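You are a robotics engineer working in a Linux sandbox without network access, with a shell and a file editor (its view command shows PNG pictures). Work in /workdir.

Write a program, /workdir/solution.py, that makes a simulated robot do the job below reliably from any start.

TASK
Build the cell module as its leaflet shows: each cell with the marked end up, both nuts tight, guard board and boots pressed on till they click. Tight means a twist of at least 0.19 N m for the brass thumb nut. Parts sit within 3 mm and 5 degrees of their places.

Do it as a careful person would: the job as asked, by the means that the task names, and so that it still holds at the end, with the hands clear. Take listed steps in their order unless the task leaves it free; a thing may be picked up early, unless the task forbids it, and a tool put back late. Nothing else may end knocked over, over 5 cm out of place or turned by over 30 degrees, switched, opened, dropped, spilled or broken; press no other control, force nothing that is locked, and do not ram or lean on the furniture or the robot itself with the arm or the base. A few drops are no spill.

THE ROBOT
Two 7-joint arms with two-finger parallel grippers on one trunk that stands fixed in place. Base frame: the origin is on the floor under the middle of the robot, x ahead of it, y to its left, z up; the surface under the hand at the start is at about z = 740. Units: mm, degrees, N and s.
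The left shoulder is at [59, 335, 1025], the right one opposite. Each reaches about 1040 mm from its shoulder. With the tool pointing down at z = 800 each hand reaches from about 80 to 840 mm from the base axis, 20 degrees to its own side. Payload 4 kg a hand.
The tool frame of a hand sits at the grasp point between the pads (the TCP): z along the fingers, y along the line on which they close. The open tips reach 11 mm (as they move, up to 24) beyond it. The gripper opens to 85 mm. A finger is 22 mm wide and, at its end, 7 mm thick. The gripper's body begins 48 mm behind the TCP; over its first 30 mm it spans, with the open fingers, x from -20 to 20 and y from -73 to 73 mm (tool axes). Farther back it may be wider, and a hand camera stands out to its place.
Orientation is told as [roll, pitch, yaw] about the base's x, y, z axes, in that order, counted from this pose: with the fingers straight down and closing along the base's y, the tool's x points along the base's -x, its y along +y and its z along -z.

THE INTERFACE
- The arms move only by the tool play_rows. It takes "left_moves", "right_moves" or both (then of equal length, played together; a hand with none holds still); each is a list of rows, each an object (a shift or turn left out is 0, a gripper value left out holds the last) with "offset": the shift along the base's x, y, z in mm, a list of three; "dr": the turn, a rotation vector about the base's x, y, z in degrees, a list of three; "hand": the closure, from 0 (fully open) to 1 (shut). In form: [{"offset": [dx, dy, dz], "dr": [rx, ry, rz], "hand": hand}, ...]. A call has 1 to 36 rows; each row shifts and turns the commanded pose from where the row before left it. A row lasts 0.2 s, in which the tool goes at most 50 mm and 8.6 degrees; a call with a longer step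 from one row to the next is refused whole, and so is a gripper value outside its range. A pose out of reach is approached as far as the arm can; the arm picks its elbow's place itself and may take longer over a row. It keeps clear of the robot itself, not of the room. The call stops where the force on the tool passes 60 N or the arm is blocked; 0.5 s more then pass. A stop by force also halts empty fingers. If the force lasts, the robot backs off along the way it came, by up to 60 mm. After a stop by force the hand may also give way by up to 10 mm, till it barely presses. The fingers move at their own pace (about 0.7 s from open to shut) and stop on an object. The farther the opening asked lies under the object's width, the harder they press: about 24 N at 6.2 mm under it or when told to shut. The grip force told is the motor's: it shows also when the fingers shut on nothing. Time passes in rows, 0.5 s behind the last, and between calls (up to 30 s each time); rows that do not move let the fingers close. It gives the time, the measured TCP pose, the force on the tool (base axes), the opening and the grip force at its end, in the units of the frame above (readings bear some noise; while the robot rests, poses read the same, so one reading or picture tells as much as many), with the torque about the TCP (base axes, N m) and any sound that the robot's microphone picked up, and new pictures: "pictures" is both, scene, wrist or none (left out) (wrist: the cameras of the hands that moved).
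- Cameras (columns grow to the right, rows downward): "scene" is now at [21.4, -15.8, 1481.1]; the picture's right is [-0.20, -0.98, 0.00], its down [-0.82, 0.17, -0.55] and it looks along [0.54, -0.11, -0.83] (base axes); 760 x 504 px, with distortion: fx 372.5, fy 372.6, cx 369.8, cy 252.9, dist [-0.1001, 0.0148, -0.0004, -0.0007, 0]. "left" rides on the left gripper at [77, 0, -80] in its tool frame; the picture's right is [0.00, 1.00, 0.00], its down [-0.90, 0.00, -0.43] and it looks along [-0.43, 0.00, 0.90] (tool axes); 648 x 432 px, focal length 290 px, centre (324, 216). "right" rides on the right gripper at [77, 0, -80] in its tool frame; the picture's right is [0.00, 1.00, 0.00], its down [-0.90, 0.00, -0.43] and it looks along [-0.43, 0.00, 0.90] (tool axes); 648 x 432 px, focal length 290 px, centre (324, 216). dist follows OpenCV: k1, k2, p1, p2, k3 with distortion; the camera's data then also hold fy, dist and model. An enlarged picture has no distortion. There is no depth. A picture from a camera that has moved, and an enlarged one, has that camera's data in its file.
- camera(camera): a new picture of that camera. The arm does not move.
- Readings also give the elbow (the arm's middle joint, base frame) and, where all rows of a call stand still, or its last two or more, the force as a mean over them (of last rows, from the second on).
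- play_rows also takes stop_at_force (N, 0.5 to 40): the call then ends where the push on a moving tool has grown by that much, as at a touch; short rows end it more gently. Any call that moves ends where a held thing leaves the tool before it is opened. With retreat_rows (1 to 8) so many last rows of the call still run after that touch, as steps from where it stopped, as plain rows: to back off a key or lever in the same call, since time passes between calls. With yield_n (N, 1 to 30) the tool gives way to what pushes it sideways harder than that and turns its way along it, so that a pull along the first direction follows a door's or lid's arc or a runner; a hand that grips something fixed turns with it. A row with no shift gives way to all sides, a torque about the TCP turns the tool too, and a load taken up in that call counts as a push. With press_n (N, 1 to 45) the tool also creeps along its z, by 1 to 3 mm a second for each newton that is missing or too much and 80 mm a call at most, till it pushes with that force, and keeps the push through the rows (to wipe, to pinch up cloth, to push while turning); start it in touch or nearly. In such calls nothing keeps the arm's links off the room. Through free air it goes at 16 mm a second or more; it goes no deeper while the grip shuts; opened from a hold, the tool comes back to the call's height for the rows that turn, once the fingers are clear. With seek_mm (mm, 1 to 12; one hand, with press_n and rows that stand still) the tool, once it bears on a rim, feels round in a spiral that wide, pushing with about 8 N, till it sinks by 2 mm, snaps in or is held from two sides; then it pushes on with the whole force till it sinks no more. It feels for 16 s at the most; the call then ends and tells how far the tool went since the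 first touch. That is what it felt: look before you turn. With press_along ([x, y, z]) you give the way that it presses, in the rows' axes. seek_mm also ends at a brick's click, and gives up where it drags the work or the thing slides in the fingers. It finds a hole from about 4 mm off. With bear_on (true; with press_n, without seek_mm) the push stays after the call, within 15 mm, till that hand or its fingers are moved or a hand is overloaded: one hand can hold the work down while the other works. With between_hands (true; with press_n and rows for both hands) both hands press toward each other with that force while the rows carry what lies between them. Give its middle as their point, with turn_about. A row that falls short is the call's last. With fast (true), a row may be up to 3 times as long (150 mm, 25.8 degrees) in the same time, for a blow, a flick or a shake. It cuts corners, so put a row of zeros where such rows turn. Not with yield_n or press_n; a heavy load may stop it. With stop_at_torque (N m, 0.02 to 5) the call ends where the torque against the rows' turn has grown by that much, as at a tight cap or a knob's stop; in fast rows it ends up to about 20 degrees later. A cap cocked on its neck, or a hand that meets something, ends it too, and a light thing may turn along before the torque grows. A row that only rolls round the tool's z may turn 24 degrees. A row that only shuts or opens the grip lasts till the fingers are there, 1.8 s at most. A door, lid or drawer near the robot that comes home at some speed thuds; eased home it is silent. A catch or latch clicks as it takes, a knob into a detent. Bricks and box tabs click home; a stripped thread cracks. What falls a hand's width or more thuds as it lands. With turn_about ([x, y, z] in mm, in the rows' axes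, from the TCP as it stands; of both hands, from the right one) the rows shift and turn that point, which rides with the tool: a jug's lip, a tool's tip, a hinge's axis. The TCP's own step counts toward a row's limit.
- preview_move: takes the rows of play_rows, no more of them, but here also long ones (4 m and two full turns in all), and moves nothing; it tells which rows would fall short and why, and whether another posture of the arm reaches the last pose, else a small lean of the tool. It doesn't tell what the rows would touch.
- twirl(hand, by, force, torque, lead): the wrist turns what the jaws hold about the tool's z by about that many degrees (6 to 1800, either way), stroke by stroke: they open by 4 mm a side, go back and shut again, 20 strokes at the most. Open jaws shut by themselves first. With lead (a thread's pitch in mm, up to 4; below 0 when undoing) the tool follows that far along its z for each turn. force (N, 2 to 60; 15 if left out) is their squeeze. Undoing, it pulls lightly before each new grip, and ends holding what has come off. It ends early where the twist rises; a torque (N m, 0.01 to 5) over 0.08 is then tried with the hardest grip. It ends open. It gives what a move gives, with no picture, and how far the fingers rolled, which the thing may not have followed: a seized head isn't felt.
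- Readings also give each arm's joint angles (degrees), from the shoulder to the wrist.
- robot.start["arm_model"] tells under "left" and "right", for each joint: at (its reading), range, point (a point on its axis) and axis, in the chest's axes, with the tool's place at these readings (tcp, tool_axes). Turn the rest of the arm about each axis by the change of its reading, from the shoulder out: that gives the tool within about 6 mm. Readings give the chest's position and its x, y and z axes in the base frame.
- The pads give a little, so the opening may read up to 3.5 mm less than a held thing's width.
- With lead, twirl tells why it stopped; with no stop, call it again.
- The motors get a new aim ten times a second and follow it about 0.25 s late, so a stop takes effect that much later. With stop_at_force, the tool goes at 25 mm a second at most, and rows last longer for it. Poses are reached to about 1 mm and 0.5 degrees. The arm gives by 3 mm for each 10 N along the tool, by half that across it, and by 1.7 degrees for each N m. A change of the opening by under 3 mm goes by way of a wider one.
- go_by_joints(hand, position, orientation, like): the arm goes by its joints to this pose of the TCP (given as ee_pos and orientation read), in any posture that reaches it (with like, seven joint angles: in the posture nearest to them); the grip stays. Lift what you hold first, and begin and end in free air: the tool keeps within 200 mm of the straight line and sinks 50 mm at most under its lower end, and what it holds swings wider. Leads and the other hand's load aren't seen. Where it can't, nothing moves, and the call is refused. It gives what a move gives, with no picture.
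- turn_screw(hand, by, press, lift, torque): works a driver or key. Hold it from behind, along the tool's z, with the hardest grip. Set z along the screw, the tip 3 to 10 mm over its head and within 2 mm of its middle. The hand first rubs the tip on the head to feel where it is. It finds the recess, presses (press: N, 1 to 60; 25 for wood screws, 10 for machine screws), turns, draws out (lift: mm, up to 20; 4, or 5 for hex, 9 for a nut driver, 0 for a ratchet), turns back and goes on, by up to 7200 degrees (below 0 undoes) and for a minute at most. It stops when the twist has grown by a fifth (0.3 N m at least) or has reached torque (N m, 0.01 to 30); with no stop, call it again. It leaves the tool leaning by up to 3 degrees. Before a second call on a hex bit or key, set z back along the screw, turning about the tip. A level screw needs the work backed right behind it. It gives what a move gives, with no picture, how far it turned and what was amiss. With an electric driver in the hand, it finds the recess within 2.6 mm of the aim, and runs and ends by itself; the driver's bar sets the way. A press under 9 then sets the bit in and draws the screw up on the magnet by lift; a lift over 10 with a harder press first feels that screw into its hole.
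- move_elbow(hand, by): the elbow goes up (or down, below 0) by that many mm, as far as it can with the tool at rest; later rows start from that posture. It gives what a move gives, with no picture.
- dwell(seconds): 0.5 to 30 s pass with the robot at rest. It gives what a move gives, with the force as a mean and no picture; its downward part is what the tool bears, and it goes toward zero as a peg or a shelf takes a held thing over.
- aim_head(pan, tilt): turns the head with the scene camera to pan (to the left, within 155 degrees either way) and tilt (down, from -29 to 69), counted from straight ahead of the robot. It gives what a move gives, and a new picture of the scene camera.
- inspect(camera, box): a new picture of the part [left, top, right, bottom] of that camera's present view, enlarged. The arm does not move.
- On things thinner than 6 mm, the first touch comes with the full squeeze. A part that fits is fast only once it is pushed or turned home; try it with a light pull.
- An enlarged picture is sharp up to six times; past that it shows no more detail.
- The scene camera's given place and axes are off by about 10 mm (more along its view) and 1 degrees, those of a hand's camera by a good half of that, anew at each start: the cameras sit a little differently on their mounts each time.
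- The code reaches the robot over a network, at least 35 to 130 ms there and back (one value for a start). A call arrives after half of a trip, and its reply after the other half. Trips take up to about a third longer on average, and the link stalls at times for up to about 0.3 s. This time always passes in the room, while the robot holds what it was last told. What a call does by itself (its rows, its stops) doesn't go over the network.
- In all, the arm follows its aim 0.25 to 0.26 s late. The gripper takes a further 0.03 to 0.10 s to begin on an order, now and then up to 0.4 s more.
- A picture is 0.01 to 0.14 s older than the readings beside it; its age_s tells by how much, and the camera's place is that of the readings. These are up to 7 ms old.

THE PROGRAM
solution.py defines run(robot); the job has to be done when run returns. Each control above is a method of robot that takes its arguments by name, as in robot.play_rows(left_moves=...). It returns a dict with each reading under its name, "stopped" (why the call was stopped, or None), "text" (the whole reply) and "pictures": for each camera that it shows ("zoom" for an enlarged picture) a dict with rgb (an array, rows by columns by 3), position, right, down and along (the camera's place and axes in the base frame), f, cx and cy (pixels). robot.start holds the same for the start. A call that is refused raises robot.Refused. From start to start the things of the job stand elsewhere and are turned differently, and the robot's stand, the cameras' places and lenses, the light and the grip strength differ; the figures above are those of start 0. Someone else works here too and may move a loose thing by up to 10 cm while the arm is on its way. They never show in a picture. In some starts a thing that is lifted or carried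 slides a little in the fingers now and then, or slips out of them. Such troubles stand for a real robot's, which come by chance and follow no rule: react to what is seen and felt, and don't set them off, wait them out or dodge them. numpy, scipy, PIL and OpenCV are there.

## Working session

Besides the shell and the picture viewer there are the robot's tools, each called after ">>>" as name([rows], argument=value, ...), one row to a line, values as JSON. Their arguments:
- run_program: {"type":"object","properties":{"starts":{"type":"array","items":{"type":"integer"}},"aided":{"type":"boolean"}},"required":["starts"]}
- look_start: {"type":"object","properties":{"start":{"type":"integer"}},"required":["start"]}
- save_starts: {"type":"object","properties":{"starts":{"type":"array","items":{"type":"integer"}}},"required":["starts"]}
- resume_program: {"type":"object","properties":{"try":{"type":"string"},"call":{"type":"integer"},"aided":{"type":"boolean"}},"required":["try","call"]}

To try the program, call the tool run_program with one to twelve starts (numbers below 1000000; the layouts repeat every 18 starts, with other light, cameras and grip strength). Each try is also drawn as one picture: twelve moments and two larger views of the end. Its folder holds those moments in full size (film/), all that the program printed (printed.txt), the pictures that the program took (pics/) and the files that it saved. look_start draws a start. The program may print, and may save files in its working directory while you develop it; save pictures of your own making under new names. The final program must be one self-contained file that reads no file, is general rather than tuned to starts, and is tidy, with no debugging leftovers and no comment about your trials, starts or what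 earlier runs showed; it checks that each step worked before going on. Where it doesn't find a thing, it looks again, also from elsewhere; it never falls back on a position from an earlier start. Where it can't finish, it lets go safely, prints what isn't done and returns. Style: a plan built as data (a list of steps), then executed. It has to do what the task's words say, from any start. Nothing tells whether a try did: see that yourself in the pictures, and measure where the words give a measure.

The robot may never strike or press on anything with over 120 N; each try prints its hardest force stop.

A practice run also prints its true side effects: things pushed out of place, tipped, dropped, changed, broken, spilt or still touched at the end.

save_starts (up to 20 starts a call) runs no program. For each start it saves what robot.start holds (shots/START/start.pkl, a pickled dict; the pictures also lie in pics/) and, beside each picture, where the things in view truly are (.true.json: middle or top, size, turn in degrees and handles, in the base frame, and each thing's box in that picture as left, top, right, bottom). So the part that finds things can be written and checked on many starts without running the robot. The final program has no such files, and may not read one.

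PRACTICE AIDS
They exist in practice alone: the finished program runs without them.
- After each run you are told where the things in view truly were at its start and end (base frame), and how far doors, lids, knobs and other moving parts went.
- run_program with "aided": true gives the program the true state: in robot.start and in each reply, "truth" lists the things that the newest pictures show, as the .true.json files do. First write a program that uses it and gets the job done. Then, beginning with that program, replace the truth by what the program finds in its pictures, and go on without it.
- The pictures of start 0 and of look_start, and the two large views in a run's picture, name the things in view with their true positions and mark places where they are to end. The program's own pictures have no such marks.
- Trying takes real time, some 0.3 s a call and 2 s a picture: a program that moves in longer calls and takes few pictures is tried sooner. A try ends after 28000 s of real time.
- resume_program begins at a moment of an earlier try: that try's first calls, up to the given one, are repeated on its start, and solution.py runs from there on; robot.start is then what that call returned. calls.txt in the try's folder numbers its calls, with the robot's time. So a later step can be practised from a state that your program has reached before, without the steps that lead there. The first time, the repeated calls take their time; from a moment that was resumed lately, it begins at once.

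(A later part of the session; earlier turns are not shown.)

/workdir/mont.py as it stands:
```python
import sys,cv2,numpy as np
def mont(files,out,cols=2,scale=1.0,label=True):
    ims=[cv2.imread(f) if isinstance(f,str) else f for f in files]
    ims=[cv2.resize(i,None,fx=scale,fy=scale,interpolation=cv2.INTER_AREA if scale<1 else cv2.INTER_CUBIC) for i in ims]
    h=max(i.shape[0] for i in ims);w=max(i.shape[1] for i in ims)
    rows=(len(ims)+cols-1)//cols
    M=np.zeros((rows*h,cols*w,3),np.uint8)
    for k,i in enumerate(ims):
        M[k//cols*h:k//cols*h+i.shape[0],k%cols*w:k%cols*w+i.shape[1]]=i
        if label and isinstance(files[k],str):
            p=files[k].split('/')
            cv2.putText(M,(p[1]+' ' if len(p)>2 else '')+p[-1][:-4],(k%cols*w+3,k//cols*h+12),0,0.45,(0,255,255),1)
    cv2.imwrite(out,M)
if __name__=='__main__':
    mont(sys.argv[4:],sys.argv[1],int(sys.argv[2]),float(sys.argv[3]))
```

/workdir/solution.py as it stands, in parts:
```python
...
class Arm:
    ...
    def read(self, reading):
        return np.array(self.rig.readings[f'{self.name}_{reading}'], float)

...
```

```bash
cd /workdir; sed -n 1431,1750p solution.py
```

```text
        item, relief, alike = arm.load, self.bench.relief(arm.load), symmetries(arm.load.kind)
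        places = [arm.origin, *self.bench.free_places(item, standing(item.kind, arm.origin) + lying(item.kind), relief)]
        places = (np.array(places)[:, None] @ alike).reshape(-1, 4, 4)
        tools = arm.holding_at(places)
        costs = awkwardness(arm, tools) + EASY * (np.arange(len(places)) >= len(alike))
        index = self.best_pose(shifted(tools, 3 * Z), costs, arm.width, RELEASE_PLAY, relief, np.inf)[1]
        self.tried.append(tools[index])
        return places[index]

    def drag(self, item):
        """How to draw an item with a finger tip to where it has more room: the arm, its tool's pose and the stroke."""
        others, relief = solids_of(self.bench.things, item), self.bench.relief(item)
        skin, strokes = apply(item.pose, item.model.skin), STROKE * ring(1, 0.5)
        crowding = sum(np.clip(relief.under(skin + part * strokes[:, None], margin) - skin[:, 2].min(), 0, 25).mean(axis=1)
                       for part, margin in ((0.2, 1), (0.5, 4), (1, 15)))
        tops = skin[(item.model.normals @ item.pose[2, :3] > 0.6) & ~item.solids.hides(skin, 5000 * Z + item.centre)]
        tops = np.random.default_rng(len(self.tried)).permutation(tops)[:16]
        axes = np.array([tilt @ DOWN @ yaw for tilt in (np.eye(3), *rot(25 * ring(1, 1))) for yaw in level(30, 360)])
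        tools = (pose(tops[:, None] + 3 * Z, axes) @ pose(-tip_reach(0) * Z)).reshape(-1, 4, 4)
        aside = np.repeat(length((tops - item.centre)[:, :2]), len(axes))
        for stroke in strokes[np.argsort(crowding + 8 * unit(strokes) @ item.pose[:3, 2])][:6]:
            swept = Relief(Solids.union(others.moved(pose(-part * stroke)) for part in (0, 0.3, 0.6, 1)))
            found = {arm: self.best_pose(tools, awkwardness(arm, tools) + aside, 0, 0, swept, 120) for arm in self.bench.rig.arms}
            arm = min(found, key=found.get)
            if found[arm][0] < np.inf:
                self.tried.append(tools[found[arm][1]])
                return arm, self.tried[-1], stroke
        raise Trouble(f'there is no way to reach the {item.kind}')



# ---------------------------------------------------------------- the job

ATTEMPTS, SEATED = 14, 2.2
PITCH, TIGHT, LAST_TWIST = 1.0, 0.23, 0.35
SLIDES = [pose((x, 0, z + 15), rot(lean * Y)) @ pose(-15 * Z) for x in (-6, 0, 6) for z in (0, 6, 12) for lean in (-12, 0, 12)]


class Builder:
    """Carries out the steps of the plan."""

    def __init__(self, robot):
        self.rig = Rig(robot)
        self.bench = Bench(self.rig)
        self.planner = Planner(self.bench)
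        self.subject, self.fumbles, self.doubted = None, 0, []

    def carry_out(self, step):
        """Works at a step till it is done, looking afresh after each setback."""
        self.rig.sounds.clear()
        self.planner.tried.clear()
        self.fumbles, self.doubted = 0, []
        for attempt in range(ATTEMPTS):
            try:
                if not self.bench.module:
                    self.bench.first_survey()
                elif attempt:
                    self.clear_hands()
                    self.bench.review(self.subject)
                return self.bench.build_in(self.fit(step), step.seat)
            except Trouble as trouble:
                print(f'{step.name}: {trouble}')
        raise Trouble(f'{ATTEMPTS} attempts at the {step.name} have failed')

    def clear_hands(self):
        """Sets down what the hands hold, at a free place or else on whatever is under it, and parks the arms."""
        for arm in self.rig.arms * 3:
            if arm.load:
                with suppress(Trouble):
                    self.set_down(arm, self.planner.resting_place(arm))
        for arm in self.rig.arms:
            if arm.load:
                for _ in range(3):
                    arm.press(-Z, 5, 5)
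                arm.let_go(Z)
        self.bench.park()

    def fit(self, step):
        """Gets a part into its seat, going on with one that is there already, and returns it."""
        item = next((item for item in self.bench.loose(step.kind) if self.is_started(item, step)), None)
        if item and self.height(item, step) < SEATED and (step.finish is Builder.release or self.rig.latched):
            return item
        arm = self.grip_in_place(item, step) if item else self.fetch(step)
        if not (item and self.push_in(arm, step)):
            self.insert(arm, step)
        item = arm.load
        step.finish(self, arm, step)
        item.pose = self.seat(step)
        if not self.watch(arm, item) or self.height(item, step) > SEATED:
            raise Trouble(f'the {item.kind} is not seen in its seat')
        return item

    def seat(self, step, height=0):
        return self.bench.base.pose @ shifted(step.seat, height * Z)

    def offset(self, item, step):
        return item.centre - apply(self.seat(step), item.model.middle)

    def height(self, item, step):
        """How far a part is above its seat."""
        return self.offset(item, step) @ self.bench.up

    def is_started(self, item, step):
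        """Whether a part is in its seat or on the way into it."""
        height = self.height(item, step)
        gaps = [gap(item.pose @ turn, self.seat(step, height)) for turn in symmetries(item.kind)]
        return -5 < height < step.entry - 1 and any(distance < 4 and turn < 12 for distance, turn in gaps)

    def fetch(self, step):
        """Picks up a part so that it can go into its seat, if need be by way of free places; returns the arm."""
        for _ in range(4):
            items, goal = self.bench.strays(step.kind) or self.bench.loose(step.kind), self.seat(step, step.short)
            if not items:
                raise Trouble(f'no {step.kind} is in sight')
            self.subject = items[0]
            move = self.planner.route(items, goal, step.finish is Builder.tighten)
            if move.arm is None or self.fumbles >= 2:
                self.drag(move.item or items[0])
                raise Trouble(f'the {step.kind} could not be gripped where it lay')
            self.grip(move)
            move.arm.lift(25 * Z)
            if move.goal is goal:
                return move.arm
            if move.goal is None:
                self.turn_over(move.arm)
            else:
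                self.set_down(move.arm, move.goal)
        raise Trouble(f'the {step.kind} does not come to lie as needed')

    def drag(self, item):
        """Draws a part out of a tight spot with the shut fingers."""
        self.subject, self.fumbles = item, 0
        arm, tool, stroke = self.planner.drag(item)
        self.bench.travel(arm, shifted(tool, 35 * Z), 0)
        arm.approach(shifted(tool, 12 * Z), 2)
        for seconds in (2.4, 1, 1, 1):
            arm.press(-Z, 5, seconds)
            if arm.play(line(arm.pose, stroke / 4, 3), stop_at_force=10)['stopped']:
                break
        arm.move(shifted(arm.pose, 50 * Z), 15)

    def turn_over(self, giver):
        """Hands the held part to the other hand, which sets it down the right way up."""
        item = giver.load
        self.measure_load(giver)
        move = self.planner.meeting(giver, item, giver.in_hand, giver.width)
        if move.arm is None:
            raise Trouble(f'the {item.kind} sits askew in the fingers')
        self.bench.travel(giver, giver.holding_at(move.goal))
        tool = item.pose @ move.pick
        self.bench.travel(move.arm, tool @ pose(-80 * Z), move.grip.width + PICK_PLAY)
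        move.arm.approach(tool @ pose(-28 * Z), 1.5)
        move.arm.approach(tool, 1.1)
        move.arm.take(item, move.grip.width)
        giver.let_go(-giver.pose[:3, 2])
        self.clear_hands()
        self.bench.review(item)

    def grip(self, move):
        """Looks once more from close by and grips the part; a doubt that looks from all round have twice overruled is dropped."""
        bench, arm, item = self.bench, move.arm, move.item
        self.subject, up = item, way_out(item.pose @ move.pick)
        self.planner.tried.append(item.pose @ move.pick)
        bench.travel(arm, shifted(item.pose @ move.pick, HOVER * up), move.grip.width + PICK_PLAY)
        views = [arm.view(item)]
        spin = 0.01 if item.model.round and stance_of(item.pose) == 'upright' else 5
        refine([[item]], views, bench.things, FAR, (*SLIDING[:5], spin))
        if is_missed(item, views, bench.things) and self.doubted.count(item) < 2:
            self.doubted.append(item)
            raise Trouble(f'the {item.kind} is no longer where it was')
        tool = item.pose @ move.pick
        self.fumbles += 1
        arm.approach(shifted(tool, 28 * up), 3)
        arm.approach(tool, 1.1)
        if move.grip.depth < FIRM_DEPTH and bench.relief(item).headroom(apply(tool, arm.outline)) < 3:
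            arm.press(-up, 8, 1.8)
        item.pose = tool @ inverse(move.place)
        arm.take(item, move.grip.width)
        self.fumbles = 0

    def grip_in_place(self, item, step):
        move = self.planner.in_place(item, self.rig.arms, step.finish is Builder.tighten)
        self.grip(move)
        return move.arm

    def measure_load(self, arm):
        """Finds how the held part sits in the fingers, also if it has slid; returns whether it is seen there."""
        item, tool = arm.load, arm.pose
        views, others = [arm.view(item)], without(self.bench.things, item)
        trials = [Item(item.kind, tool @ slide @ arm.in_hand) for slide in SLIDES]
        refine([[item]], views, others, FAR, (1, 1, 1, 0.5, 1, 0.5), tool[:3, :3])
        refine([[trial] for trial in trials], views, others, FAR, (4, 0.5, 4, 0.5, 8, 0.5), tool[:3, :3])
        item.pose = max([item, *trials], key=lambda trial: agreement(trial, views, others).edges + 0.07 * (trial is item)).pose
        arm.in_hand = inverse(tool) @ item.pose
        return not is_missed(item, views, others)

    def set_down(self, arm, place):
        item = arm.load
        self.bench.travel(arm, arm.holding_at(shifted(place, 35 * Z)))
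        self.measure_load(arm)
        arm.approach(arm.holding_at(shifted(place, 16 * Z)), 3)
        arm.press(-Z, 5, 2.4)
        arm.let_go(way_out(arm.pose))
        item.pose = place

    def insert(self, arm, step):
        """Lines the held part up with its seat, by a picture of both, and pushes it in."""
        bench, item = self.bench, arm.load
        self.planner.tried.append(arm.holding_at(self.seat(step, step.short)))
        bench.travel(arm, arm.holding_at(self.seat(step, max(step.entry + 16, 45))))
        for _ in range(2):
            if not self.measure_load(arm):
                raise Trouble(f'the {item.kind} sits askew in the fingers')
            bench.track_module(arm)
            for height in (9, 4):
                arm.move(arm.holding_at(self.seat(step, step.entry + height)), 15)
            if self.push_in(arm, step):
                return
        raise Trouble(f'the {item.kind} does not go in')

    def push_in(self, arm, step):
        """Creeps down till the held part is in, feeling round where it sticks; else draws it out again."""
        item, up, stalls = arm.load, self.bench.up, 0
        while length(np.cross(self.offset(item, step), up)) < 6:
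            height = self.height(item, step)
            if height < step.short + 2 or self.rig.latched:
                arm.press(-up, 6, 0.8)
                return True
            if stalls == 3:
                break
            options = {'seek_mm': 3} if stalls == 2 else {}
            arm.press(-up, 12 if stalls else 8, min(height - step.short, 30) / 16 * (height < step.entry), **options)
            sunk = height - self.height(item, step)
            stalls = 0 if sunk > 5 else stalls + (sunk < 1)
        arm.lift(max(step.entry + 16 - self.height(item, step), 5) * up)
        return False

    def watch(self, arm, item):
        """Measures in a picture how high a part sits in the module; returns whether it is seen there."""
        bench = self.bench
        views = bench.track_module(arm, item)
        refine([[item]], views, bench.things, FAR, (0.1, 0.1, 3, 0.1, 0.1, 0.1), bench.base.pose[:3, :3])
        return is_seen(item, views, bench.things)

    def release(self, arm, step):
        arm.let_go(self.bench.up)

    def tighten(self, arm, step):
        """Runs a nut down, setting the hand back on its axis now and then, till it takes the twist on its seat."""
        item, arm.load = arm.load, None
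        for _ in range(10):
            stopped = self.rig.call('twirl', hand=arm.name, by=540, torque=TIGHT, lead=PITCH)['stopped']
            if arm.opening < arm.width - 6 or not self.watch(arm, item):
                raise Trouble('the nut is not on its post')
            if 'torque asked' in (stopped or '') and self.height(item, step) < SEATED:
                self.rig.call('twirl', hand=arm.name, by=90, torque=LAST_TWIST, lead=PITCH)
                return arm.move(shifted(arm.pose, 60 * self.bench.up), 15)
            item.pose = self.seat(step, np.clip(self.height(item, step), 0, step.entry))
            tools = item.pose @ symmetries(item.kind) @ grips(item.kind)[0].tool
            arm.move(min(tools, key=lambda tool: gap(tool, arm.pose)[1]))
        raise Trouble('the nut does not get tight')

    def click(self, arm, step):
        """Presses a part home, first in the grip and then with the finger tips, till it has clicked and stays so."""
        item, up = arm.load, self.bench.up
        if not self.rig.latched:
            arm.press(-up, 12, 1.2)
            arm.press(-up, 5, 0.8)
        arm.let_go(up)
        if not self.rig.latched:
            self.poke(arm, item, step)

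    def poke(self, arm, item, step):
        """Presses harder and harder with the shut fingers on a part that stands in its seat."""
        item.pose, up = self.seat(step, step.entry / 4), self.bench.up
        if not self.watch(arm, item):
            raise Trouble(f'the {item.kind} is not seen in its seat')
        self.planner.tried.clear()
        move = self.planner.in_place(item, [arm])
        self.bench.travel(arm, shifted(item.pose @ move.pick, 32 * up), 0)
        for force, seconds in ((5, 2), (15, 1.6), (25, 1.6), (35, 1.6)):
            if not self.rig.latched:
                arm.press(-up, force, seconds)
        arm.move(shifted(arm.pose, 50 * up), 15)
        if not self.rig.latched:
            raise Trouble(f'the {item.kind} has not clicked')


# seat: the part's pose in the base's frame. entry: how far above the seat it first meets the module.
# short: how far above the seat the fingers or the thread stop it. finish: what is done from there.
Step = namedtuple('Step', 'name kind seat entry short finish', defaults=[0, Builder.release])
PLAN = [
    Step('temperature sensor', 'sensor', pose((0, 0, 12)), 22),
    *(Step('cell with + up', 'cell', pose((x, y, 12)), 22) for x in (-42, 14) for y in ROWS),
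    *(Step('cell with - up', 'cell', pose((x, y, 12)) @ MODELS['cell'].flip, 22) for x in (-14, 42) for y in ROWS),
    *(Step('spacer sleeve', 'sleeve', pose((x, 0, 12)), 98) for x in POSTS),
    Step('upper holder', 'holder', pose((0, 0, 62)), 48),
    *(Step('bus plate', 'plate', pose((x, 0, 82)), 9, 5.5) for x in (-28, 28)),
    Step('clamp cover', 'cover', pose((0, 0, 74)), 36),
    *(Step('thumb nut', 'nut', pose((x, 0, 100)), 10, 5, Builder.tighten) for x in POSTS),
    Step('guard board', 'board', pose((0, 0, 104)), 8, 0, Builder.click),
    *(Step(f'{colour} boot', f'{colour} boot', pose((*at, 15.7)), 15, 0, Builder.click) for colour, at in TERMINALS.items()),
]


def run(robot):
    builder, remaining = Builder(robot), list(PLAN)
    try:
        while remaining:
            builder.carry_out(remaining[0])
            remaining.pop(0)
        print('The module is built.')
    except Trouble as trouble:
        print(f"Stopped: {trouble}. Not done: {', '.join(step.name for step in remaining)}.")
    try:
        builder.clear_hands()
    except Trouble as trouble:
        print(f'The hands are not parked: {trouble}.')
```

```bash
cd /workdir; for s in 137 141 145; do ls runs/039_start$s/pics/*.png | sed -n 26,50p | xargs -n1 basename | tr '\n' ' '; echo; done; F=""; for s in 137 141 145; do F="$F $(ls runs/039_start$s/pics/*.png | sed -n 31,38p)"; done; python mont.py /tmp/sens.png 6 0.4 $F
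```

```text
056_zoom.png 058_zoom.png 061_zoom.png 066_zoom.png 070_zoom.png 072_zoom.png 075_zoom.png 078_zoom.png 080_zoom.png 083_zoom.png 085_zoom.png 087_zoom.png 090_zoom.png 092_zoom.png 095_zoom.png 097_zoom.png 099_zoom.png 103_zoom.png 107_zoom.png 109_zoom.png 111_zoom.png 114_zoom.png 119_zoom.png 129_zoom.png 130_zoom.png 
058_zoom.png 060_zoom.png 063_zoom.png 068_zoom.png 072_zoom.png 074_zoom.png 077_zoom.png 081_zoom.png 091_zoom.png 092_zoom.png 102_zoom.png 107_zoom.png 111_zoom.png 113_zoom.png 115_zoom.png 118_zoom.png 121_zoom.png 125_zoom.png 127_zoom.png 129_zoom.png 131_zoom.png 135_zoom.png 145_zoom.png 146_zoom.png 156_zoom.png 
058_zoom.png 060_zoom.png 063_zoom.png 067_zoom.png 071_zoom.png 073_zoom.png 076_zoom.png 080_zoom.png 089_zoom.png 090_zoom.png 100_zoom.png 106_zoom.png 109_zoom.png 112_zoom.png 114_zoom.png 116_zoom.png 120_zoom.png 124_zoom.png 126_zoom.png 128_zoom.png 131_zoom.png 134_zoom.png 143_zoom.png 144_zoom.png 155_zoom.png 
```

View /tmp/sens.png

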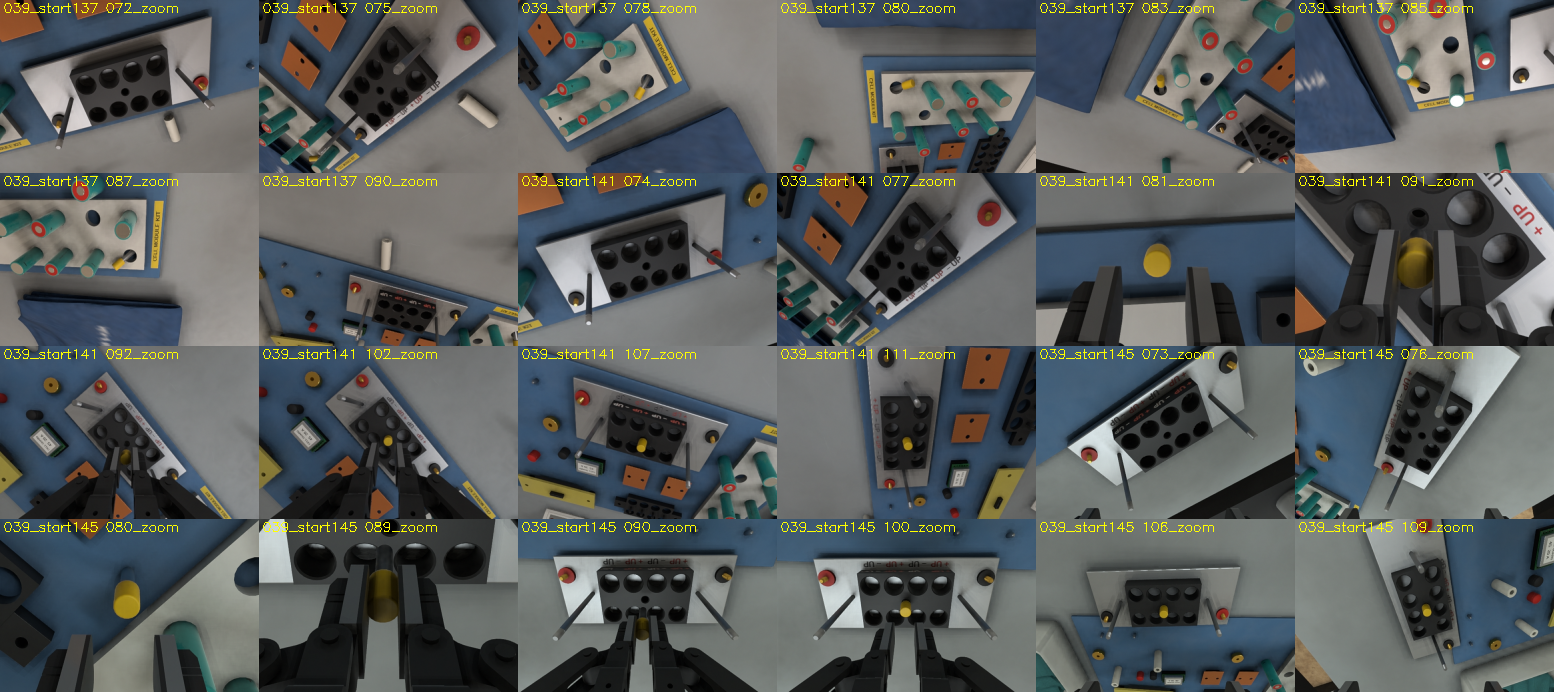

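```bash
cd /workdir; F="$(ls runs/039_start137/pics/*.png | sed -n 49,56p)"; python mont.py /tmp/sens.png 4 0.55 $F
```

```text
(no output)
```

View /tmp/sens.png

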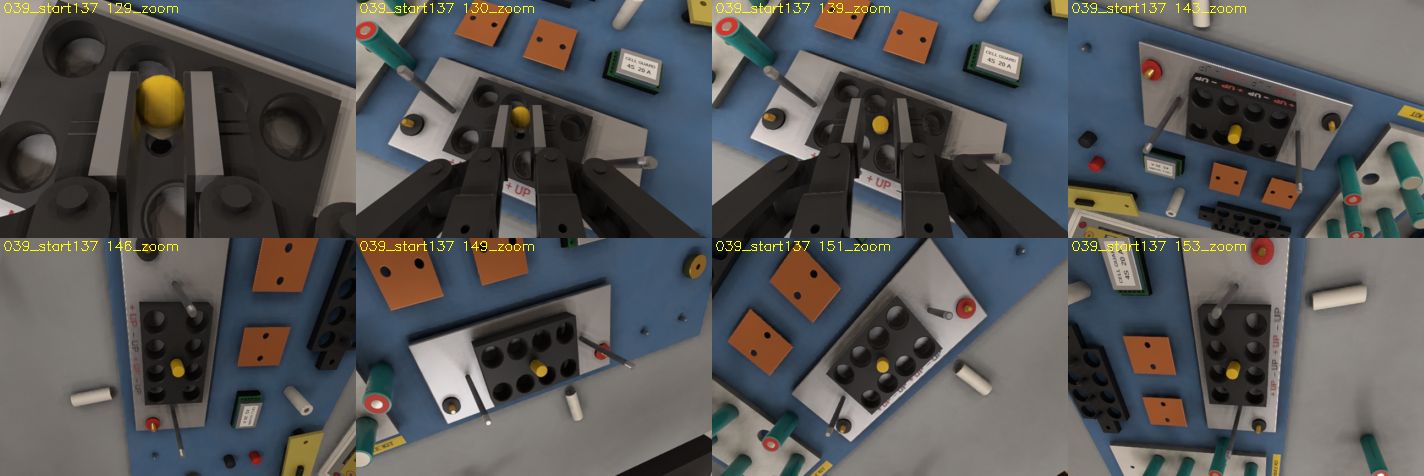

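```bash
cd /workdir; python - <<'E'
import re,ast
s=open('/tmp/clean_v2.py').read()
t=re.sub(r'\n+(# -{20,} (?!geometry))',r'\n\n\n\1',s)
assert ast.dump(ast.parse(s))==ast.dump(ast.parse(t))
open('/tmp/clean_v3.py','w').write(t);open('solution.py','w').write(t)
E
diff /tmp/clean_v2.py solution.py; python -m pyflakes solution.py 2>&1 | head; grep -n "open(\|truth\|imwrite\|pickle" solution.py; df -h /workdir | tail -1; free -m
```

```text
772a773,774
> 
> 
1028d1029
< 
1459d1459
< 
python3.13: No module named pyflakes
/dev/vda        252G   21G   61G  26% /
               total        used        free      shared  buff/cache   available
Mem:            3984         435        3370          13         454        3549
Swap:              0           0           0
```

>>> run_program(starts=[146,147,148,149,150,151,152,153,154,155])

```text
start 146: the program ran to its end; ended at 1483 s after 582 calls; force stops 0; side effects: none; picture: runs/040_start146/film.png
truly, at the start (base frame, mm): module base middle [393.0, 67.0, 798.0], turned -103.0 degrees; temperature sensor middle [503.0, 7.0, 769.0], turned 52.0 degrees; teal cell middle [445.0, 255.0, 775.0], turned 65.0 degrees; teal cell middle [616.0, 200.0, 781.0], turned 137.0 degrees; teal cell middle [510.0, 200.0, 781.0], turned -176.0 degrees; teal cell middle [669.0, 255.0, 781.0], turned -129.0 degrees; teal cell middle [589.0, -49.0, 781.0], turned -94.0 degrees; teal cell middle [616.0, 255.0, 781.0], turned -35.0 degrees; teal cell middle [563.0, 255.0, 781.0], turned 12.0 degrees; teal cell middle [669.0, 200.0, 781.0], turned 59.0 degrees; spacer sleeve middle [496.0, -37.0, 771.0], turned 32.0 degrees; spacer sleeve middle [571.0, 5.0, 771.0], turned -90.0 degrees; upper cell holder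 middle [737.0, 65.0, 760.0], turned -90.0 degrees; copper bus plate middle [635.0, 100.0, 757.0], turned -90.0 degrees; copper bus plate middle [635.0, 15.0, 757.0], turned -90.0 degrees; clamp cover middle [736.0, -164.0, 764.0], turned -111.0 degrees
truly, at the end (base frame, mm): module base middle [392.0, 68.0, 798.0], turned -103.0 degrees; temperature sensor middle [393.0, 68.0, 778.0], turned 77.0 degrees; teal cell middle [409.0, 49.0, 791.0], turned 65.0 degrees; teal cell middle [422.0, 104.0, 791.0], turned 151.0 degrees; teal cell middle [416.0, 77.0, 791.0], turned 178.0 degrees; teal cell middle [375.0, 86.0, 789.0], turned 123.0 degrees; teal cell middle [381.0, 114.0, 789.0], turned 126.0 degrees; teal cell middle [369.0, 59.0, 789.0], turned 132.0 degrees; teal cell middle [403.0, 22.0, 790.0], turned 114.0 degrees; teal cell middle [362.0, 32.0, 789.0], turned 131.0 degrees; spacer sleeve middle [376.0, -3.0, 779.0], turned 74.0 degrees; spacer sleeve middle [409.0, 138.0, 781.0], turned 99.0 degrees; upper cell holder middle [390.0, 68.0, 819.0], turned 77.0 degrees; copper bus plate middle [383.0, 42.0, 826.0], turned 77.0 degrees; copper bus plate middle [396.0, 95.0, 826.0], turned -103.0 degrees; clamp cover middle [390.0, 68.0, 834.0], turned 77.0 degrees
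temperature sensor: the sensor is not seen in its seat
cell with - up: the cell slipped out of the fingers
The module is built.

start 147: the program ran to its end; ended at 1416 s after 556 calls; force stops 0; side effects: none; picture: runs/040_start147/film.png
truly, at the start (base frame, mm): module base middle [419.0, -110.0, 798.0], turned -45.0 degrees; temperature sensor middle [563.0, 4.0, 769.0], turned -13.0 degrees; teal cell middle [425.0, 91.0, 750.0], turned -90.0 degrees; teal cell middle [616.0, 40.0, 781.0], turned 137.0 degrees; teal cell middle [510.0, 39.0, 781.0], turned -176.0 degrees; teal cell middle [669.0, 95.0, 781.0], turned -129.0 degrees; teal cell middle [563.0, 40.0, 781.0], turned -82.0 degrees; teal cell middle [616.0, 95.0, 781.0], turned -35.0 degrees; teal cell middle [563.0, 95.0, 781.0], turned 12.0 degrees; teal cell middle [669.0, 40.0, 781.0], turned 59.0 degrees; spacer sleeve middle [435.0, -380.0, 747.0], turned -77.0 degrees; spacer sleeve middle [668.0, -362.0, 771.0], turned 22.0 degrees; upper cell holder middle [738.0, -94.0, 760.0], turned -90.0 degrees; copper bus plate middle [636.0, -60.0, 757.0], turned -90.0 degrees; copper bus plate middle [637.0, -145.0, 757.0], turned -90.0 degrees; clamp cover middle [757.0, -344.0, 764.0], turned -95.0 degrees
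truly, at the end (base frame, mm): module base middle [419.0, -110.0, 798.0], turned -45.0 degrees; teal cell middle [394.0, -115.0, 790.0], turned 78.0 degrees; teal cell middle [434.0, -155.0, 792.0], turned -117.0 degrees; teal cell middle [404.0, -66.0, 789.0], turned -8.0 degrees; teal cell middle [374.0, -95.0, 789.0], turned -98.0 degrees; spacer sleeve middle [368.0, -60.0, 778.0], turned -167.0 degrees; upper cell holder middle [418.0, -110.0, 820.0], turned -45.0 degrees; copper bus plate middle [438.0, -129.0, 827.0], turned -45.0 degrees; copper bus plate middle [398.0, -90.0, 826.0], turned -45.0 degrees; clamp cover middle [418.0, -110.0, 835.0], turned 135.0 degrees; brass thumb nut middle [469.0, -160.0, 852.0], turned -108.0 degrees; brass thumb nut middle [366.0, -59.0, 848.0], turned 119.0 degrees; guard board middle [417.0, -109.0, 856.0], turned 135.0 degrees; black terminal boot middle [330.0, -58.0, 768.0], turned 120.0 degrees; red terminal boot middle [473.0, -200.0, 774.0], turned 40.0 degrees; teal t-shirt middle [601.0, -615.0, 770.0], its own corners (two of the hem, then the upper outer ends) [[635.0, -700.0, 803.0], [589.0, -692.0, 761.0], [765.0, -664.0, 772.0], [538.0, -700.0, 779.0]], the middle of its top edge [648.0, -661.0, 746.0], 15% lying open
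The module is built.

start 148: the program ran to its end; ended at 1370 s after 555 calls; force stops 0; side effects: none; picture: runs/040_start148/film.png
truly, at the start (base frame, mm): module base middle [464.0, -118.0, 798.0], turned -21.0 degrees; temperature sensor middle [486.0, 26.0, 746.0], turned 100.0 degrees; teal cell middle [545.0, 140.0, 781.0], turned -169.0 degrees; teal cell middle [632.0, 7.0, 781.0], turned -118.0 degrees; teal cell middle [560.0, 50.0, 781.0], turned -176.0 degrees; teal cell middle [719.0, 105.0, 781.0], turned -129.0 degrees; teal cell middle [588.0, 4.0, 781.0], turned -72.0 degrees; teal cell middle [666.0, 105.0, 781.0], turned -35.0 degrees; teal cell middle [613.0, 105.0, 781.0], turned 12.0 degrees; teal cell middle [719.0, 50.0, 781.0], turned 59.0 degrees; spacer sleeve middle [657.0, -425.0, 771.0], turned -120.0 degrees; spacer sleeve middle [475.0, -304.0, 765.0], turned -64.0 degrees; upper cell holder middle [796.0, -93.0, 760.0], turned 86.0 degrees; copper bus plate middle [685.0, -50.0, 757.0], turned -90.0 degrees; copper bus plate middle [685.0, -135.0, 757.0], turned -90.0 degrees; clamp cover middle [787.0, -300.0, 764.0], turned -90.0 degrees
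truly, at the end (base frame, mm): module base middle [463.0, -118.0, 798.0], turned -21.0 degrees; temperature sensor middle [463.0, -118.0, 778.0], turned 146.0 degrees; teal cell middle [431.0, -84.0, 789.0], turned -135.0 degrees; teal cell middle [468.0, -142.0, 791.0], turned -49.0 degrees; teal cell middle [442.0, -132.0, 790.0], turned -67.0 degrees; teal cell middle [494.0, -153.0, 791.0], turned -126.0 degrees; teal cell middle [416.0, -122.0, 789.0], turned -139.0 degrees; teal cell middle [483.0, -104.0, 791.0], turned -67.0 degrees; teal cell middle [457.0, -93.0, 790.0], turned 121.0 degrees; teal cell middle [510.0, -113.0, 791.0], turned 60.0 degrees; spacer sleeve middle [396.0, -93.0, 778.0], turned 102.0 degrees; spacer sleeve middle [531.0, -144.0, 782.0], turned -78.0 degrees; upper cell holder middle [462.0, -118.0, 820.0], turned -21.0 degrees; copper bus plate middle [489.0, -127.0, 827.0], turned -21.0 degrees; copper bus plate middle [436.0, -108.0, 825.0], turned -21.0 degrees; clamp cover middle [461.0, -117.0, 835.0], turned -21.0 degrees
The module is built.

start 149: the program ran to its end; ended at 1324 s after 541 calls; force stops 0; side effects: none; picture: runs/040_start149/film.png
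truly, at the start (base frame, mm): module base middle [514.0, -15.0, 799.0], turned -173.0 degrees; temperature sensor middle [765.0, 241.0, 769.0], turned -60.0 degrees; teal cell middle [562.0, 239.0, 781.0], turned 164.0 degrees; teal cell middle [702.0, 99.0, 781.0], turned -89.0 degrees; teal cell middle [560.0, 150.0, 781.0], turned -176.0 degrees; teal cell middle [719.0, 205.0, 781.0], turned -129.0 degrees; teal cell middle [595.0, 109.0, 781.0], turned 34.0 degrees; teal cell middle [666.0, 205.0, 781.0], turned -35.0 degrees; teal cell middle [613.0, 205.0, 781.0], turned 12.0 degrees; teal cell middle [719.0, 150.0, 781.0], turned 59.0 degrees; spacer sleeve middle [427.0, -159.0, 765.0], turned 3.0 degrees; spacer sleeve middle [869.0, -166.0, 747.0], turned -97.0 degrees; upper cell holder middle [787.0, 15.0, 760.0], turned -90.0 degrees; copper bus plate middle [685.0, 50.0, 757.0], turned -90.0 degrees; copper bus plate middle [685.0, -35.0, 757.0], turned -90.0 degrees; clamp cover middle [787.0, -200.0, 764.0], turned -90.0 degrees
truly, at the end (base frame, mm): module base middle [514.0, -14.0, 799.0], turned -174.0 degrees; temperature sensor middle [514.0, -15.0, 779.0], turned 149.0 degrees; teal cell middle [498.0, 5.0, 791.0], turned 175.0 degrees; teal cell middle [503.0, -36.0, 791.0], turned 138.0 degrees; teal cell middle [530.0, -34.0, 791.0], turned -81.0 degrees; teal cell middle [474.0, -40.0, 790.0], turned 130.0 degrees; teal cell middle [553.0, 12.0, 792.0], turned 117.0 degrees; teal cell middle [558.0, -31.0, 792.0], turned 10.0 degrees; teal cell middle [525.0, 8.0, 791.0], turned 53.0 degrees; teal cell middle [470.0, 2.0, 790.0], turned 52.0 degrees; spacer sleeve middle [586.0, -7.0, 783.0], turned -28.0 degrees; spacer sleeve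 middle [442.0, -22.0, 779.0], turned 56.0 degrees; upper cell holder middle [514.0, -14.0, 820.0], turned 6.0 degrees; copper bus plate middle [541.0, -11.0, 828.0], turned 6.0 degrees; copper bus plate middle [485.0, -17.0, 826.0], turned 6.0 degrees; clamp cover middle [513.0, -15.0, 835.0], turned 6.0 degrees
The module is built.

start 150: the program ran to its end; ended at 1264 s after 521 calls; force stops 0; side effects: none; picture: runs/040_start150/film.png
truly, at the start (base frame, mm): module base middle [508.0, -58.0, 801.0], turned 76.0 degrees; temperature sensor middle [834.0, 201.0, 763.0], turned -95.0 degrees; teal cell middle [384.0, 97.0, 775.0], turned -73.0 degrees; teal cell middle [616.0, 100.0, 781.0], turned 137.0 degrees; teal cell middle [510.0, 100.0, 781.0], turned -176.0 degrees; teal cell middle [669.0, 155.0, 781.0], turned -129.0 degrees; teal cell middle [563.0, 100.0, 781.0], turned -82.0 degrees; teal cell middle [616.0, 155.0, 781.0], turned -35.0 degrees; teal cell middle [563.0, 155.0, 781.0], turned 12.0 degrees; teal cell middle [669.0, 100.0, 781.0], turned 59.0 degrees; spacer sleeve middle [625.0, -391.0, 765.0], turned 32.0 degrees; spacer sleeve middle [423.0, -256.0, 765.0], turned -1.0 degrees; upper cell holder middle [737.0, -35.0, 760.0], turned -90.0 degrees; copper bus plate middle [635.0, 0.0, 757.0], turned -90.0 degrees; copper bus plate middle [635.0, -85.0, 757.0], turned -90.0 degrees; clamp cover middle [739.0, -235.0, 764.0], turned 76.0 degrees
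truly, at the end (base frame, mm): module base middle [508.0, -58.0, 801.0], turned 76.0 degrees; temperature sensor middle [508.0, -58.0, 781.0], turned 175.0 degrees; teal cell middle [519.0, -103.0, 793.0], turned -28.0 degrees; teal cell middle [478.0, -94.0, 793.0], turned 167.0 degrees; teal cell middle [526.0, -76.0, 793.0], turned -48.0 degrees; teal cell middle [539.0, -22.0, 793.0], turned -18.0 degrees; teal cell middle [533.0, -49.0, 793.0], turned 174.0 degrees; teal cell middle [492.0, -39.0, 793.0], turned -12.0 degrees; teal cell middle [485.0, -67.0, 793.0], turned 123.0 degrees; teal cell middle [498.0, -12.0, 793.0], turned -47.0 degrees; spacer sleeve middle [491.0, -128.0, 783.0], turned -152.0 degrees; spacer sleeve middle [526.0, 12.0, 783.0], turned 64.0 degrees; upper cell holder middle [509.0, -57.0, 822.0], turned -103.0 degrees; copper bus plate middle [515.0, -29.0, 829.0], turned 76.0 degrees; copper bus plate middle [501.0, -84.0, 829.0], turned 76.0 degrees; clamp cover middle [509.0, -57.0, 837.0], turned 76.0 degrees
The module is built.

start 151: the program ran to its end; ended at 1283 s after 514 calls; force stops 0; side effects: none; picture: runs/040_start151/film.png
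truly, at the start (base frame, mm): module base middle [438.0, -6.0, 798.0], turned 105.0 degrees; temperature sensor middle [567.0, -81.0, 769.0], turned -3.0 degrees; teal cell middle [441.0, 194.0, 775.0], turned -31.0 degrees; teal cell middle [616.0, 150.0, 781.0], turned 137.0 degrees; teal cell middle [510.0, 150.0, 781.0], turned -176.0 degrees; teal cell middle [669.0, 205.0, 781.0], turned -129.0 degrees; teal cell middle [569.0, 31.0, 781.0], turned -158.0 degrees; teal cell middle [616.0, 205.0, 781.0], turned -35.0 degrees; teal cell middle [563.0, 205.0, 781.0], turned 12.0 degrees; teal cell middle [669.0, 150.0, 781.0], turned 59.0 degrees; spacer sleeve middle [712.0, -320.0, 771.0], turned 164.0 degrees; spacer sleeve middle [675.0, -217.0, 771.0], turned 147.0 degrees; upper cell holder middle [737.0, 15.0, 760.0], turned -90.0 degrees; copper bus plate middle [635.0, 50.0, 757.0], turned -90.0 degrees; copper bus plate middle [635.0, -35.0, 757.0], turned -90.0 degrees; clamp cover middle [472.0, -252.0, 761.0], turned 18.0 degrees
truly, at the end (base frame, mm): module base middle [437.0, -5.0, 798.0], turned 105.0 degrees; temperature sensor middle [438.0, -6.0, 778.0], turned 25.0 degrees; teal cell middle [414.0, 3.0, 789.0], turned -45.0 degrees; teal cell middle [454.0, 13.0, 791.0], turned -164.0 degrees; teal cell middle [447.0, 41.0, 791.0], turned 46.0 degrees; teal cell middle [461.0, -14.0, 791.0], turned -162.0 degrees; teal cell middle [468.0, -41.0, 792.0], turned -104.0 degrees; teal cell middle [428.0, -52.0, 790.0], turned -70.0 degrees; teal cell middle [420.0, -24.0, 790.0], turned -31.0 degrees; teal cell middle [406.0, 30.0, 789.0], turned -37.0 degrees; spacer sleeve middle [456.0, -75.0, 781.0], turned -124.0 degrees; spacer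 sleeve middle [420.0, 64.0, 779.0], turned -177.0 degrees; upper cell holder middle [436.0, -5.0, 820.0], turned 105.0 degrees; copper bus plate middle [429.0, 21.0, 826.0], turned 104.0 degrees; copper bus plate middle [443.0, -32.0, 827.0], turned -76.0 degrees; clamp cover middle [436.0, -5.0, 835.0], turned -76.0 degrees
The module is built.

start 152: the program ran to its end; ended at 1589 s after 669 calls; force stops 0; side effects: none; picture: runs/040_start152/film.png
truly, at the start (base frame, mm): module base middle [472.0, -75.0, 798.0], turned 1.0 degrees; temperature sensor middle [491.0, 50.0, 763.0], turned 147.0 degrees; teal cell middle [445.0, 194.0, 775.0], turned 72.0 degrees; teal cell middle [690.0, 156.0, 781.0], turned 86.0 degrees; teal cell middle [560.0, 200.0, 781.0], turned -176.0 degrees; teal cell middle [719.0, 255.0, 781.0], turned -129.0 degrees; teal cell middle [616.0, 153.0, 781.0], turned -135.0 degrees; teal cell middle [666.0, 255.0, 781.0], turned -35.0 degrees; teal cell middle [613.0, 255.0, 781.0], turned 12.0 degrees; teal cell middle [719.0, 200.0, 781.0], turned 59.0 degrees; spacer sleeve middle [836.0, -126.0, 771.0], turned 96.0 degrees; spacer sleeve middle [668.0, -265.0, 771.0], turned 120.0 degrees; upper cell holder middle [787.0, 65.0, 760.0], turned -90.0 degrees; copper bus plate middle [685.0, 100.0, 757.0], turned -90.0 degrees; copper bus plate middle [685.0, 15.0, 757.0], turned -90.0 degrees; clamp cover middle [787.0, -150.0, 764.0], turned -90.0 degrees
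truly, at the end (base frame, mm): module base middle [472.0, -75.0, 798.0], turned 1.0 degrees; temperature sensor middle [473.0, -75.0, 778.0], turned 68.0 degrees; teal cell middle [486.0, -53.0, 791.0], turned 120.0 degrees; teal cell middle [430.0, -55.0, 789.0], turned -131.0 degrees; teal cell middle [458.0, -96.0, 790.0], turned 149.0 degrees; teal cell middle [515.0, -95.0, 791.0], turned -130.0 degrees; teal cell middle [486.0, -96.0, 791.0], turned 139.0 degrees; teal cell middle [431.0, -97.0, 789.0], turned -38.0 degrees; teal cell middle [458.0, -54.0, 790.0], turned 47.0 degrees; teal cell middle [514.0, -53.0, 791.0], turned 2.0 degrees; spacer sleeve middle [401.0, -76.0, 778.0], turned -167.0 degrees; upper cell holder middle [472.0, -75.0, 820.0], turned 1.0 degrees; copper bus plate middle [443.0, -76.0, 825.0], turned 1.0 degrees; copper bus plate middle [500.0, -75.0, 827.0], turned 1.0 degrees; clamp cover middle [472.0, -75.0, 835.0], turned 1.0 degrees; brass thumb nut middle [543.0, -73.0, 852.0], turned -120.0 degrees
cell with + up: the cell slipped out of the fingers
spacer sleeve: the sleeve slipped out of the fingers
thumb nut: the nut slipped out of the fingers
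The module is built.

start 153: the program ran to its end; ended at 1361 s after 558 calls; force stops 0; side effects: none; picture: runs/040_start153/film.png
truly, at the start (base frame, mm): module base middle [487.0, 34.0, 798.0], turned -175.0 degrees; temperature sensor middle [462.0, 119.0, 763.0], turned 71.0 degrees; teal cell middle [566.0, 202.0, 781.0], turned 90.0 degrees; teal cell middle [668.0, 104.0, 781.0], turned -90.0 degrees; teal cell middle [566.0, 147.0, 781.0], turned -176.0 degrees; teal cell middle [725.0, 203.0, 781.0], turned -129.0 degrees; teal cell middle [619.0, 147.0, 781.0], turned -82.0 degrees; teal cell middle [672.0, 202.0, 781.0], turned -35.0 degrees; teal cell middle [619.0, 202.0, 781.0], turned 12.0 degrees; teal cell middle [725.0, 148.0, 781.0], turned 59.0 degrees; spacer sleeve middle [392.0, -252.0, 765.0], turned 81.0 degrees; spacer sleeve middle [562.0, -186.0, 771.0], turned 124.0 degrees; upper cell holder middle [786.0, -10.0, 760.0], turned -87.0 degrees; copper bus plate middle [692.0, 47.0, 757.0], turned -90.0 degrees; copper bus plate middle [692.0, -38.0, 757.0], turned -90.0 degrees; clamp cover middle [794.0, -202.0, 764.0], turned -90.0 degrees
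truly, at the end (base frame, mm): module base middle [486.0, 33.0, 798.0], turned -175.0 degrees; temperature sensor middle [486.0, 33.0, 778.0], turned 59.0 degrees; teal cell middle [529.0, 16.0, 791.0], turned 138.0 degrees; teal cell middle [525.0, 58.0, 791.0], turned 31.0 degrees; teal cell middle [498.0, 55.0, 791.0], turned 107.0 degrees; teal cell middle [442.0, 50.0, 789.0], turned 129.0 degrees; teal cell middle [469.0, 53.0, 790.0], turned -130.0 degrees; teal cell middle [473.0, 11.0, 790.0], turned -72.0 degrees; teal cell middle [501.0, 13.0, 791.0], turned 75.0 degrees; teal cell middle [445.0, 8.0, 789.0], turned -47.0 degrees; spacer sleeve middle [414.0, 27.0, 778.0], turned -126.0 degrees; spacer sleeve middle [557.0, 40.0, 782.0], turned 167.0 degrees; upper cell holder middle [485.0, 33.0, 820.0], turned -175.0 degrees; copper bus plate middle [458.0, 31.0, 825.0], turned -175.0 degrees; copper bus plate middle [513.0, 36.0, 827.0], turned 5.0 degrees; clamp cover middle [485.0, 33.0, 835.0], turned 5.0 degrees
The module is built.

start 154: the program ran to its end; ended at 1367 s after 557 calls; force stops 0; side effects: none; picture: runs/040_start154/film.png
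truly, at the start (base frame, mm): module base middle [418.0, -90.0, 798.0], turned 155.0 degrees; temperature sensor middle [656.0, 101.0, 769.0], turned 64.0 degrees; teal cell middle [289.0, 165.0, 775.0], turned 71.0 degrees; teal cell middle [608.0, 110.0, 781.0], turned 176.0 degrees; teal cell middle [513.0, 146.0, 781.0], turned -176.0 degrees; teal cell middle [673.0, 200.0, 781.0], turned -129.0 degrees; teal cell middle [530.0, 103.0, 781.0], turned 29.0 degrees; teal cell middle [620.0, 200.0, 781.0], turned -35.0 degrees; teal cell middle [567.0, 200.0, 781.0], turned 12.0 degrees; teal cell middle [672.0, 145.0, 781.0], turned 59.0 degrees; spacer sleeve middle [651.0, -348.0, 767.0], turned -10.0 degrees; spacer sleeve middle [755.0, -321.0, 771.0], turned -115.0 degrees; upper cell holder middle [747.0, 25.0, 760.0], turned 93.0 degrees; copper bus plate middle [638.0, 45.0, 757.0], turned -90.0 degrees; copper bus plate middle [638.0, -40.0, 757.0], turned -90.0 degrees; clamp cover middle [766.0, -194.0, 764.0], turned 98.0 degrees
truly, at the end (base frame, mm): module base middle [417.0, -89.0, 798.0], turned 155.0 degrees; temperature sensor middle [418.0, -90.0, 778.0], turned 99.0 degrees; teal cell middle [396.0, -103.0, 790.0], turned 146.0 degrees; teal cell middle [447.0, -126.0, 791.0], turned 111.0 degrees; teal cell middle [389.0, -52.0, 789.0], turned -111.0 degrees; teal cell middle [371.0, -91.0, 789.0], turned -155.0 degrees; teal cell middle [464.0, -88.0, 791.0], turned 101.0 degrees; teal cell middle [414.0, -65.0, 790.0], turned -62.0 degrees; teal cell middle [439.0, -77.0, 791.0], turned 35.0 degrees; teal cell middle [421.0, -114.0, 791.0], turned 17.0 degrees; spacer sleeve middle [353.0, -58.0, 778.0], turned 43.0 degrees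; spacer sleeve middle [483.0, -121.0, 782.0], turned 76.0 degrees; upper cell holder middle [417.0, -89.0, 820.0], turned -25.0 degrees; copper bus plate middle [392.0, -78.0, 825.0], turned -25.0 degrees; copper bus plate middle [442.0, -100.0, 827.0], turned 155.0 degrees; clamp cover middle [417.0, -89.0, 835.0], turned -25.0 degrees
clamp cover: the cover slipped out of the fingers
The module is built.

start 155: the program ran to its end; ended at 1443 s after 597 calls; force stops 0; side effects: none; picture: runs/040_start155/film.png
truly, at the start (base frame, mm): module base middle [575.0, 10.0, 801.0], turned -90.0 degrees; temperature sensor middle [568.0, 258.0, 760.0], turned 96.0 degrees; teal cell middle [390.0, 140.0, 775.0], turned 23.0 degrees; teal cell middle [666.0, 200.0, 781.0], turned 137.0 degrees; teal cell middle [560.0, 200.0, 781.0], turned -176.0 degrees; teal cell middle [719.0, 255.0, 781.0], turned -129.0 degrees; teal cell middle [604.0, 160.0, 781.0], turned -11.0 degrees; teal cell middle [666.0, 255.0, 781.0], turned -35.0 degrees; teal cell middle [613.0, 255.0, 781.0], turned 12.0 degrees; teal cell middle [719.0, 200.0, 781.0], turned 59.0 degrees; spacer sleeve middle [749.0, -56.0, 771.0], turned -15.0 degrees; spacer sleeve middle [473.0, -50.0, 747.0], turned 100.0 degrees; upper cell holder middle [787.0, 65.0, 760.0], turned -90.0 degrees; copper bus plate middle [685.0, 100.0, 757.0], turned -90.0 degrees; copper bus plate middle [685.0, 15.0, 757.0], turned -90.0 degrees; clamp cover middle [806.0, -210.0, 764.0], turned -80.0 degrees
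truly, at the end (base frame, mm): module base middle [575.0, 10.0, 801.0], turned -90.0 degrees; temperature sensor middle [575.0, 10.0, 781.0], turned 80.0 degrees; teal cell middle [596.0, -4.0, 793.0], turned -100.0 degrees; teal cell middle [555.0, -4.0, 793.0], turned -172.0 degrees; teal cell middle [597.0, 24.0, 793.0], turned 9.0 degrees; teal cell middle [554.0, -32.0, 793.0], turned 136.0 degrees; teal cell middle [597.0, 52.0, 793.0], turned -120.0 degrees; teal cell middle [555.0, 52.0, 793.0], turned -9.0 degrees; teal cell middle [555.0, 24.0, 793.0], turned 6.0 degrees; teal cell middle [597.0, -32.0, 793.0], turned 81.0 degrees; spacer sleeve middle [575.0, 82.0, 783.0], turned -69.0 degrees; spacer sleeve middle [575.0, -62.0, 783.0], turned -107.0 degrees; upper cell holder middle [576.0, 10.0, 822.0], turned 90.0 degrees; copper bus plate middle [576.0, 37.0, 829.0], turned -90.0 degrees; copper bus plate middle [575.0, -19.0, 829.0], turned -90.0 degrees; clamp cover middle [576.0, 10.0, 837.0], turned -90.0 degrees
The module is built.
```

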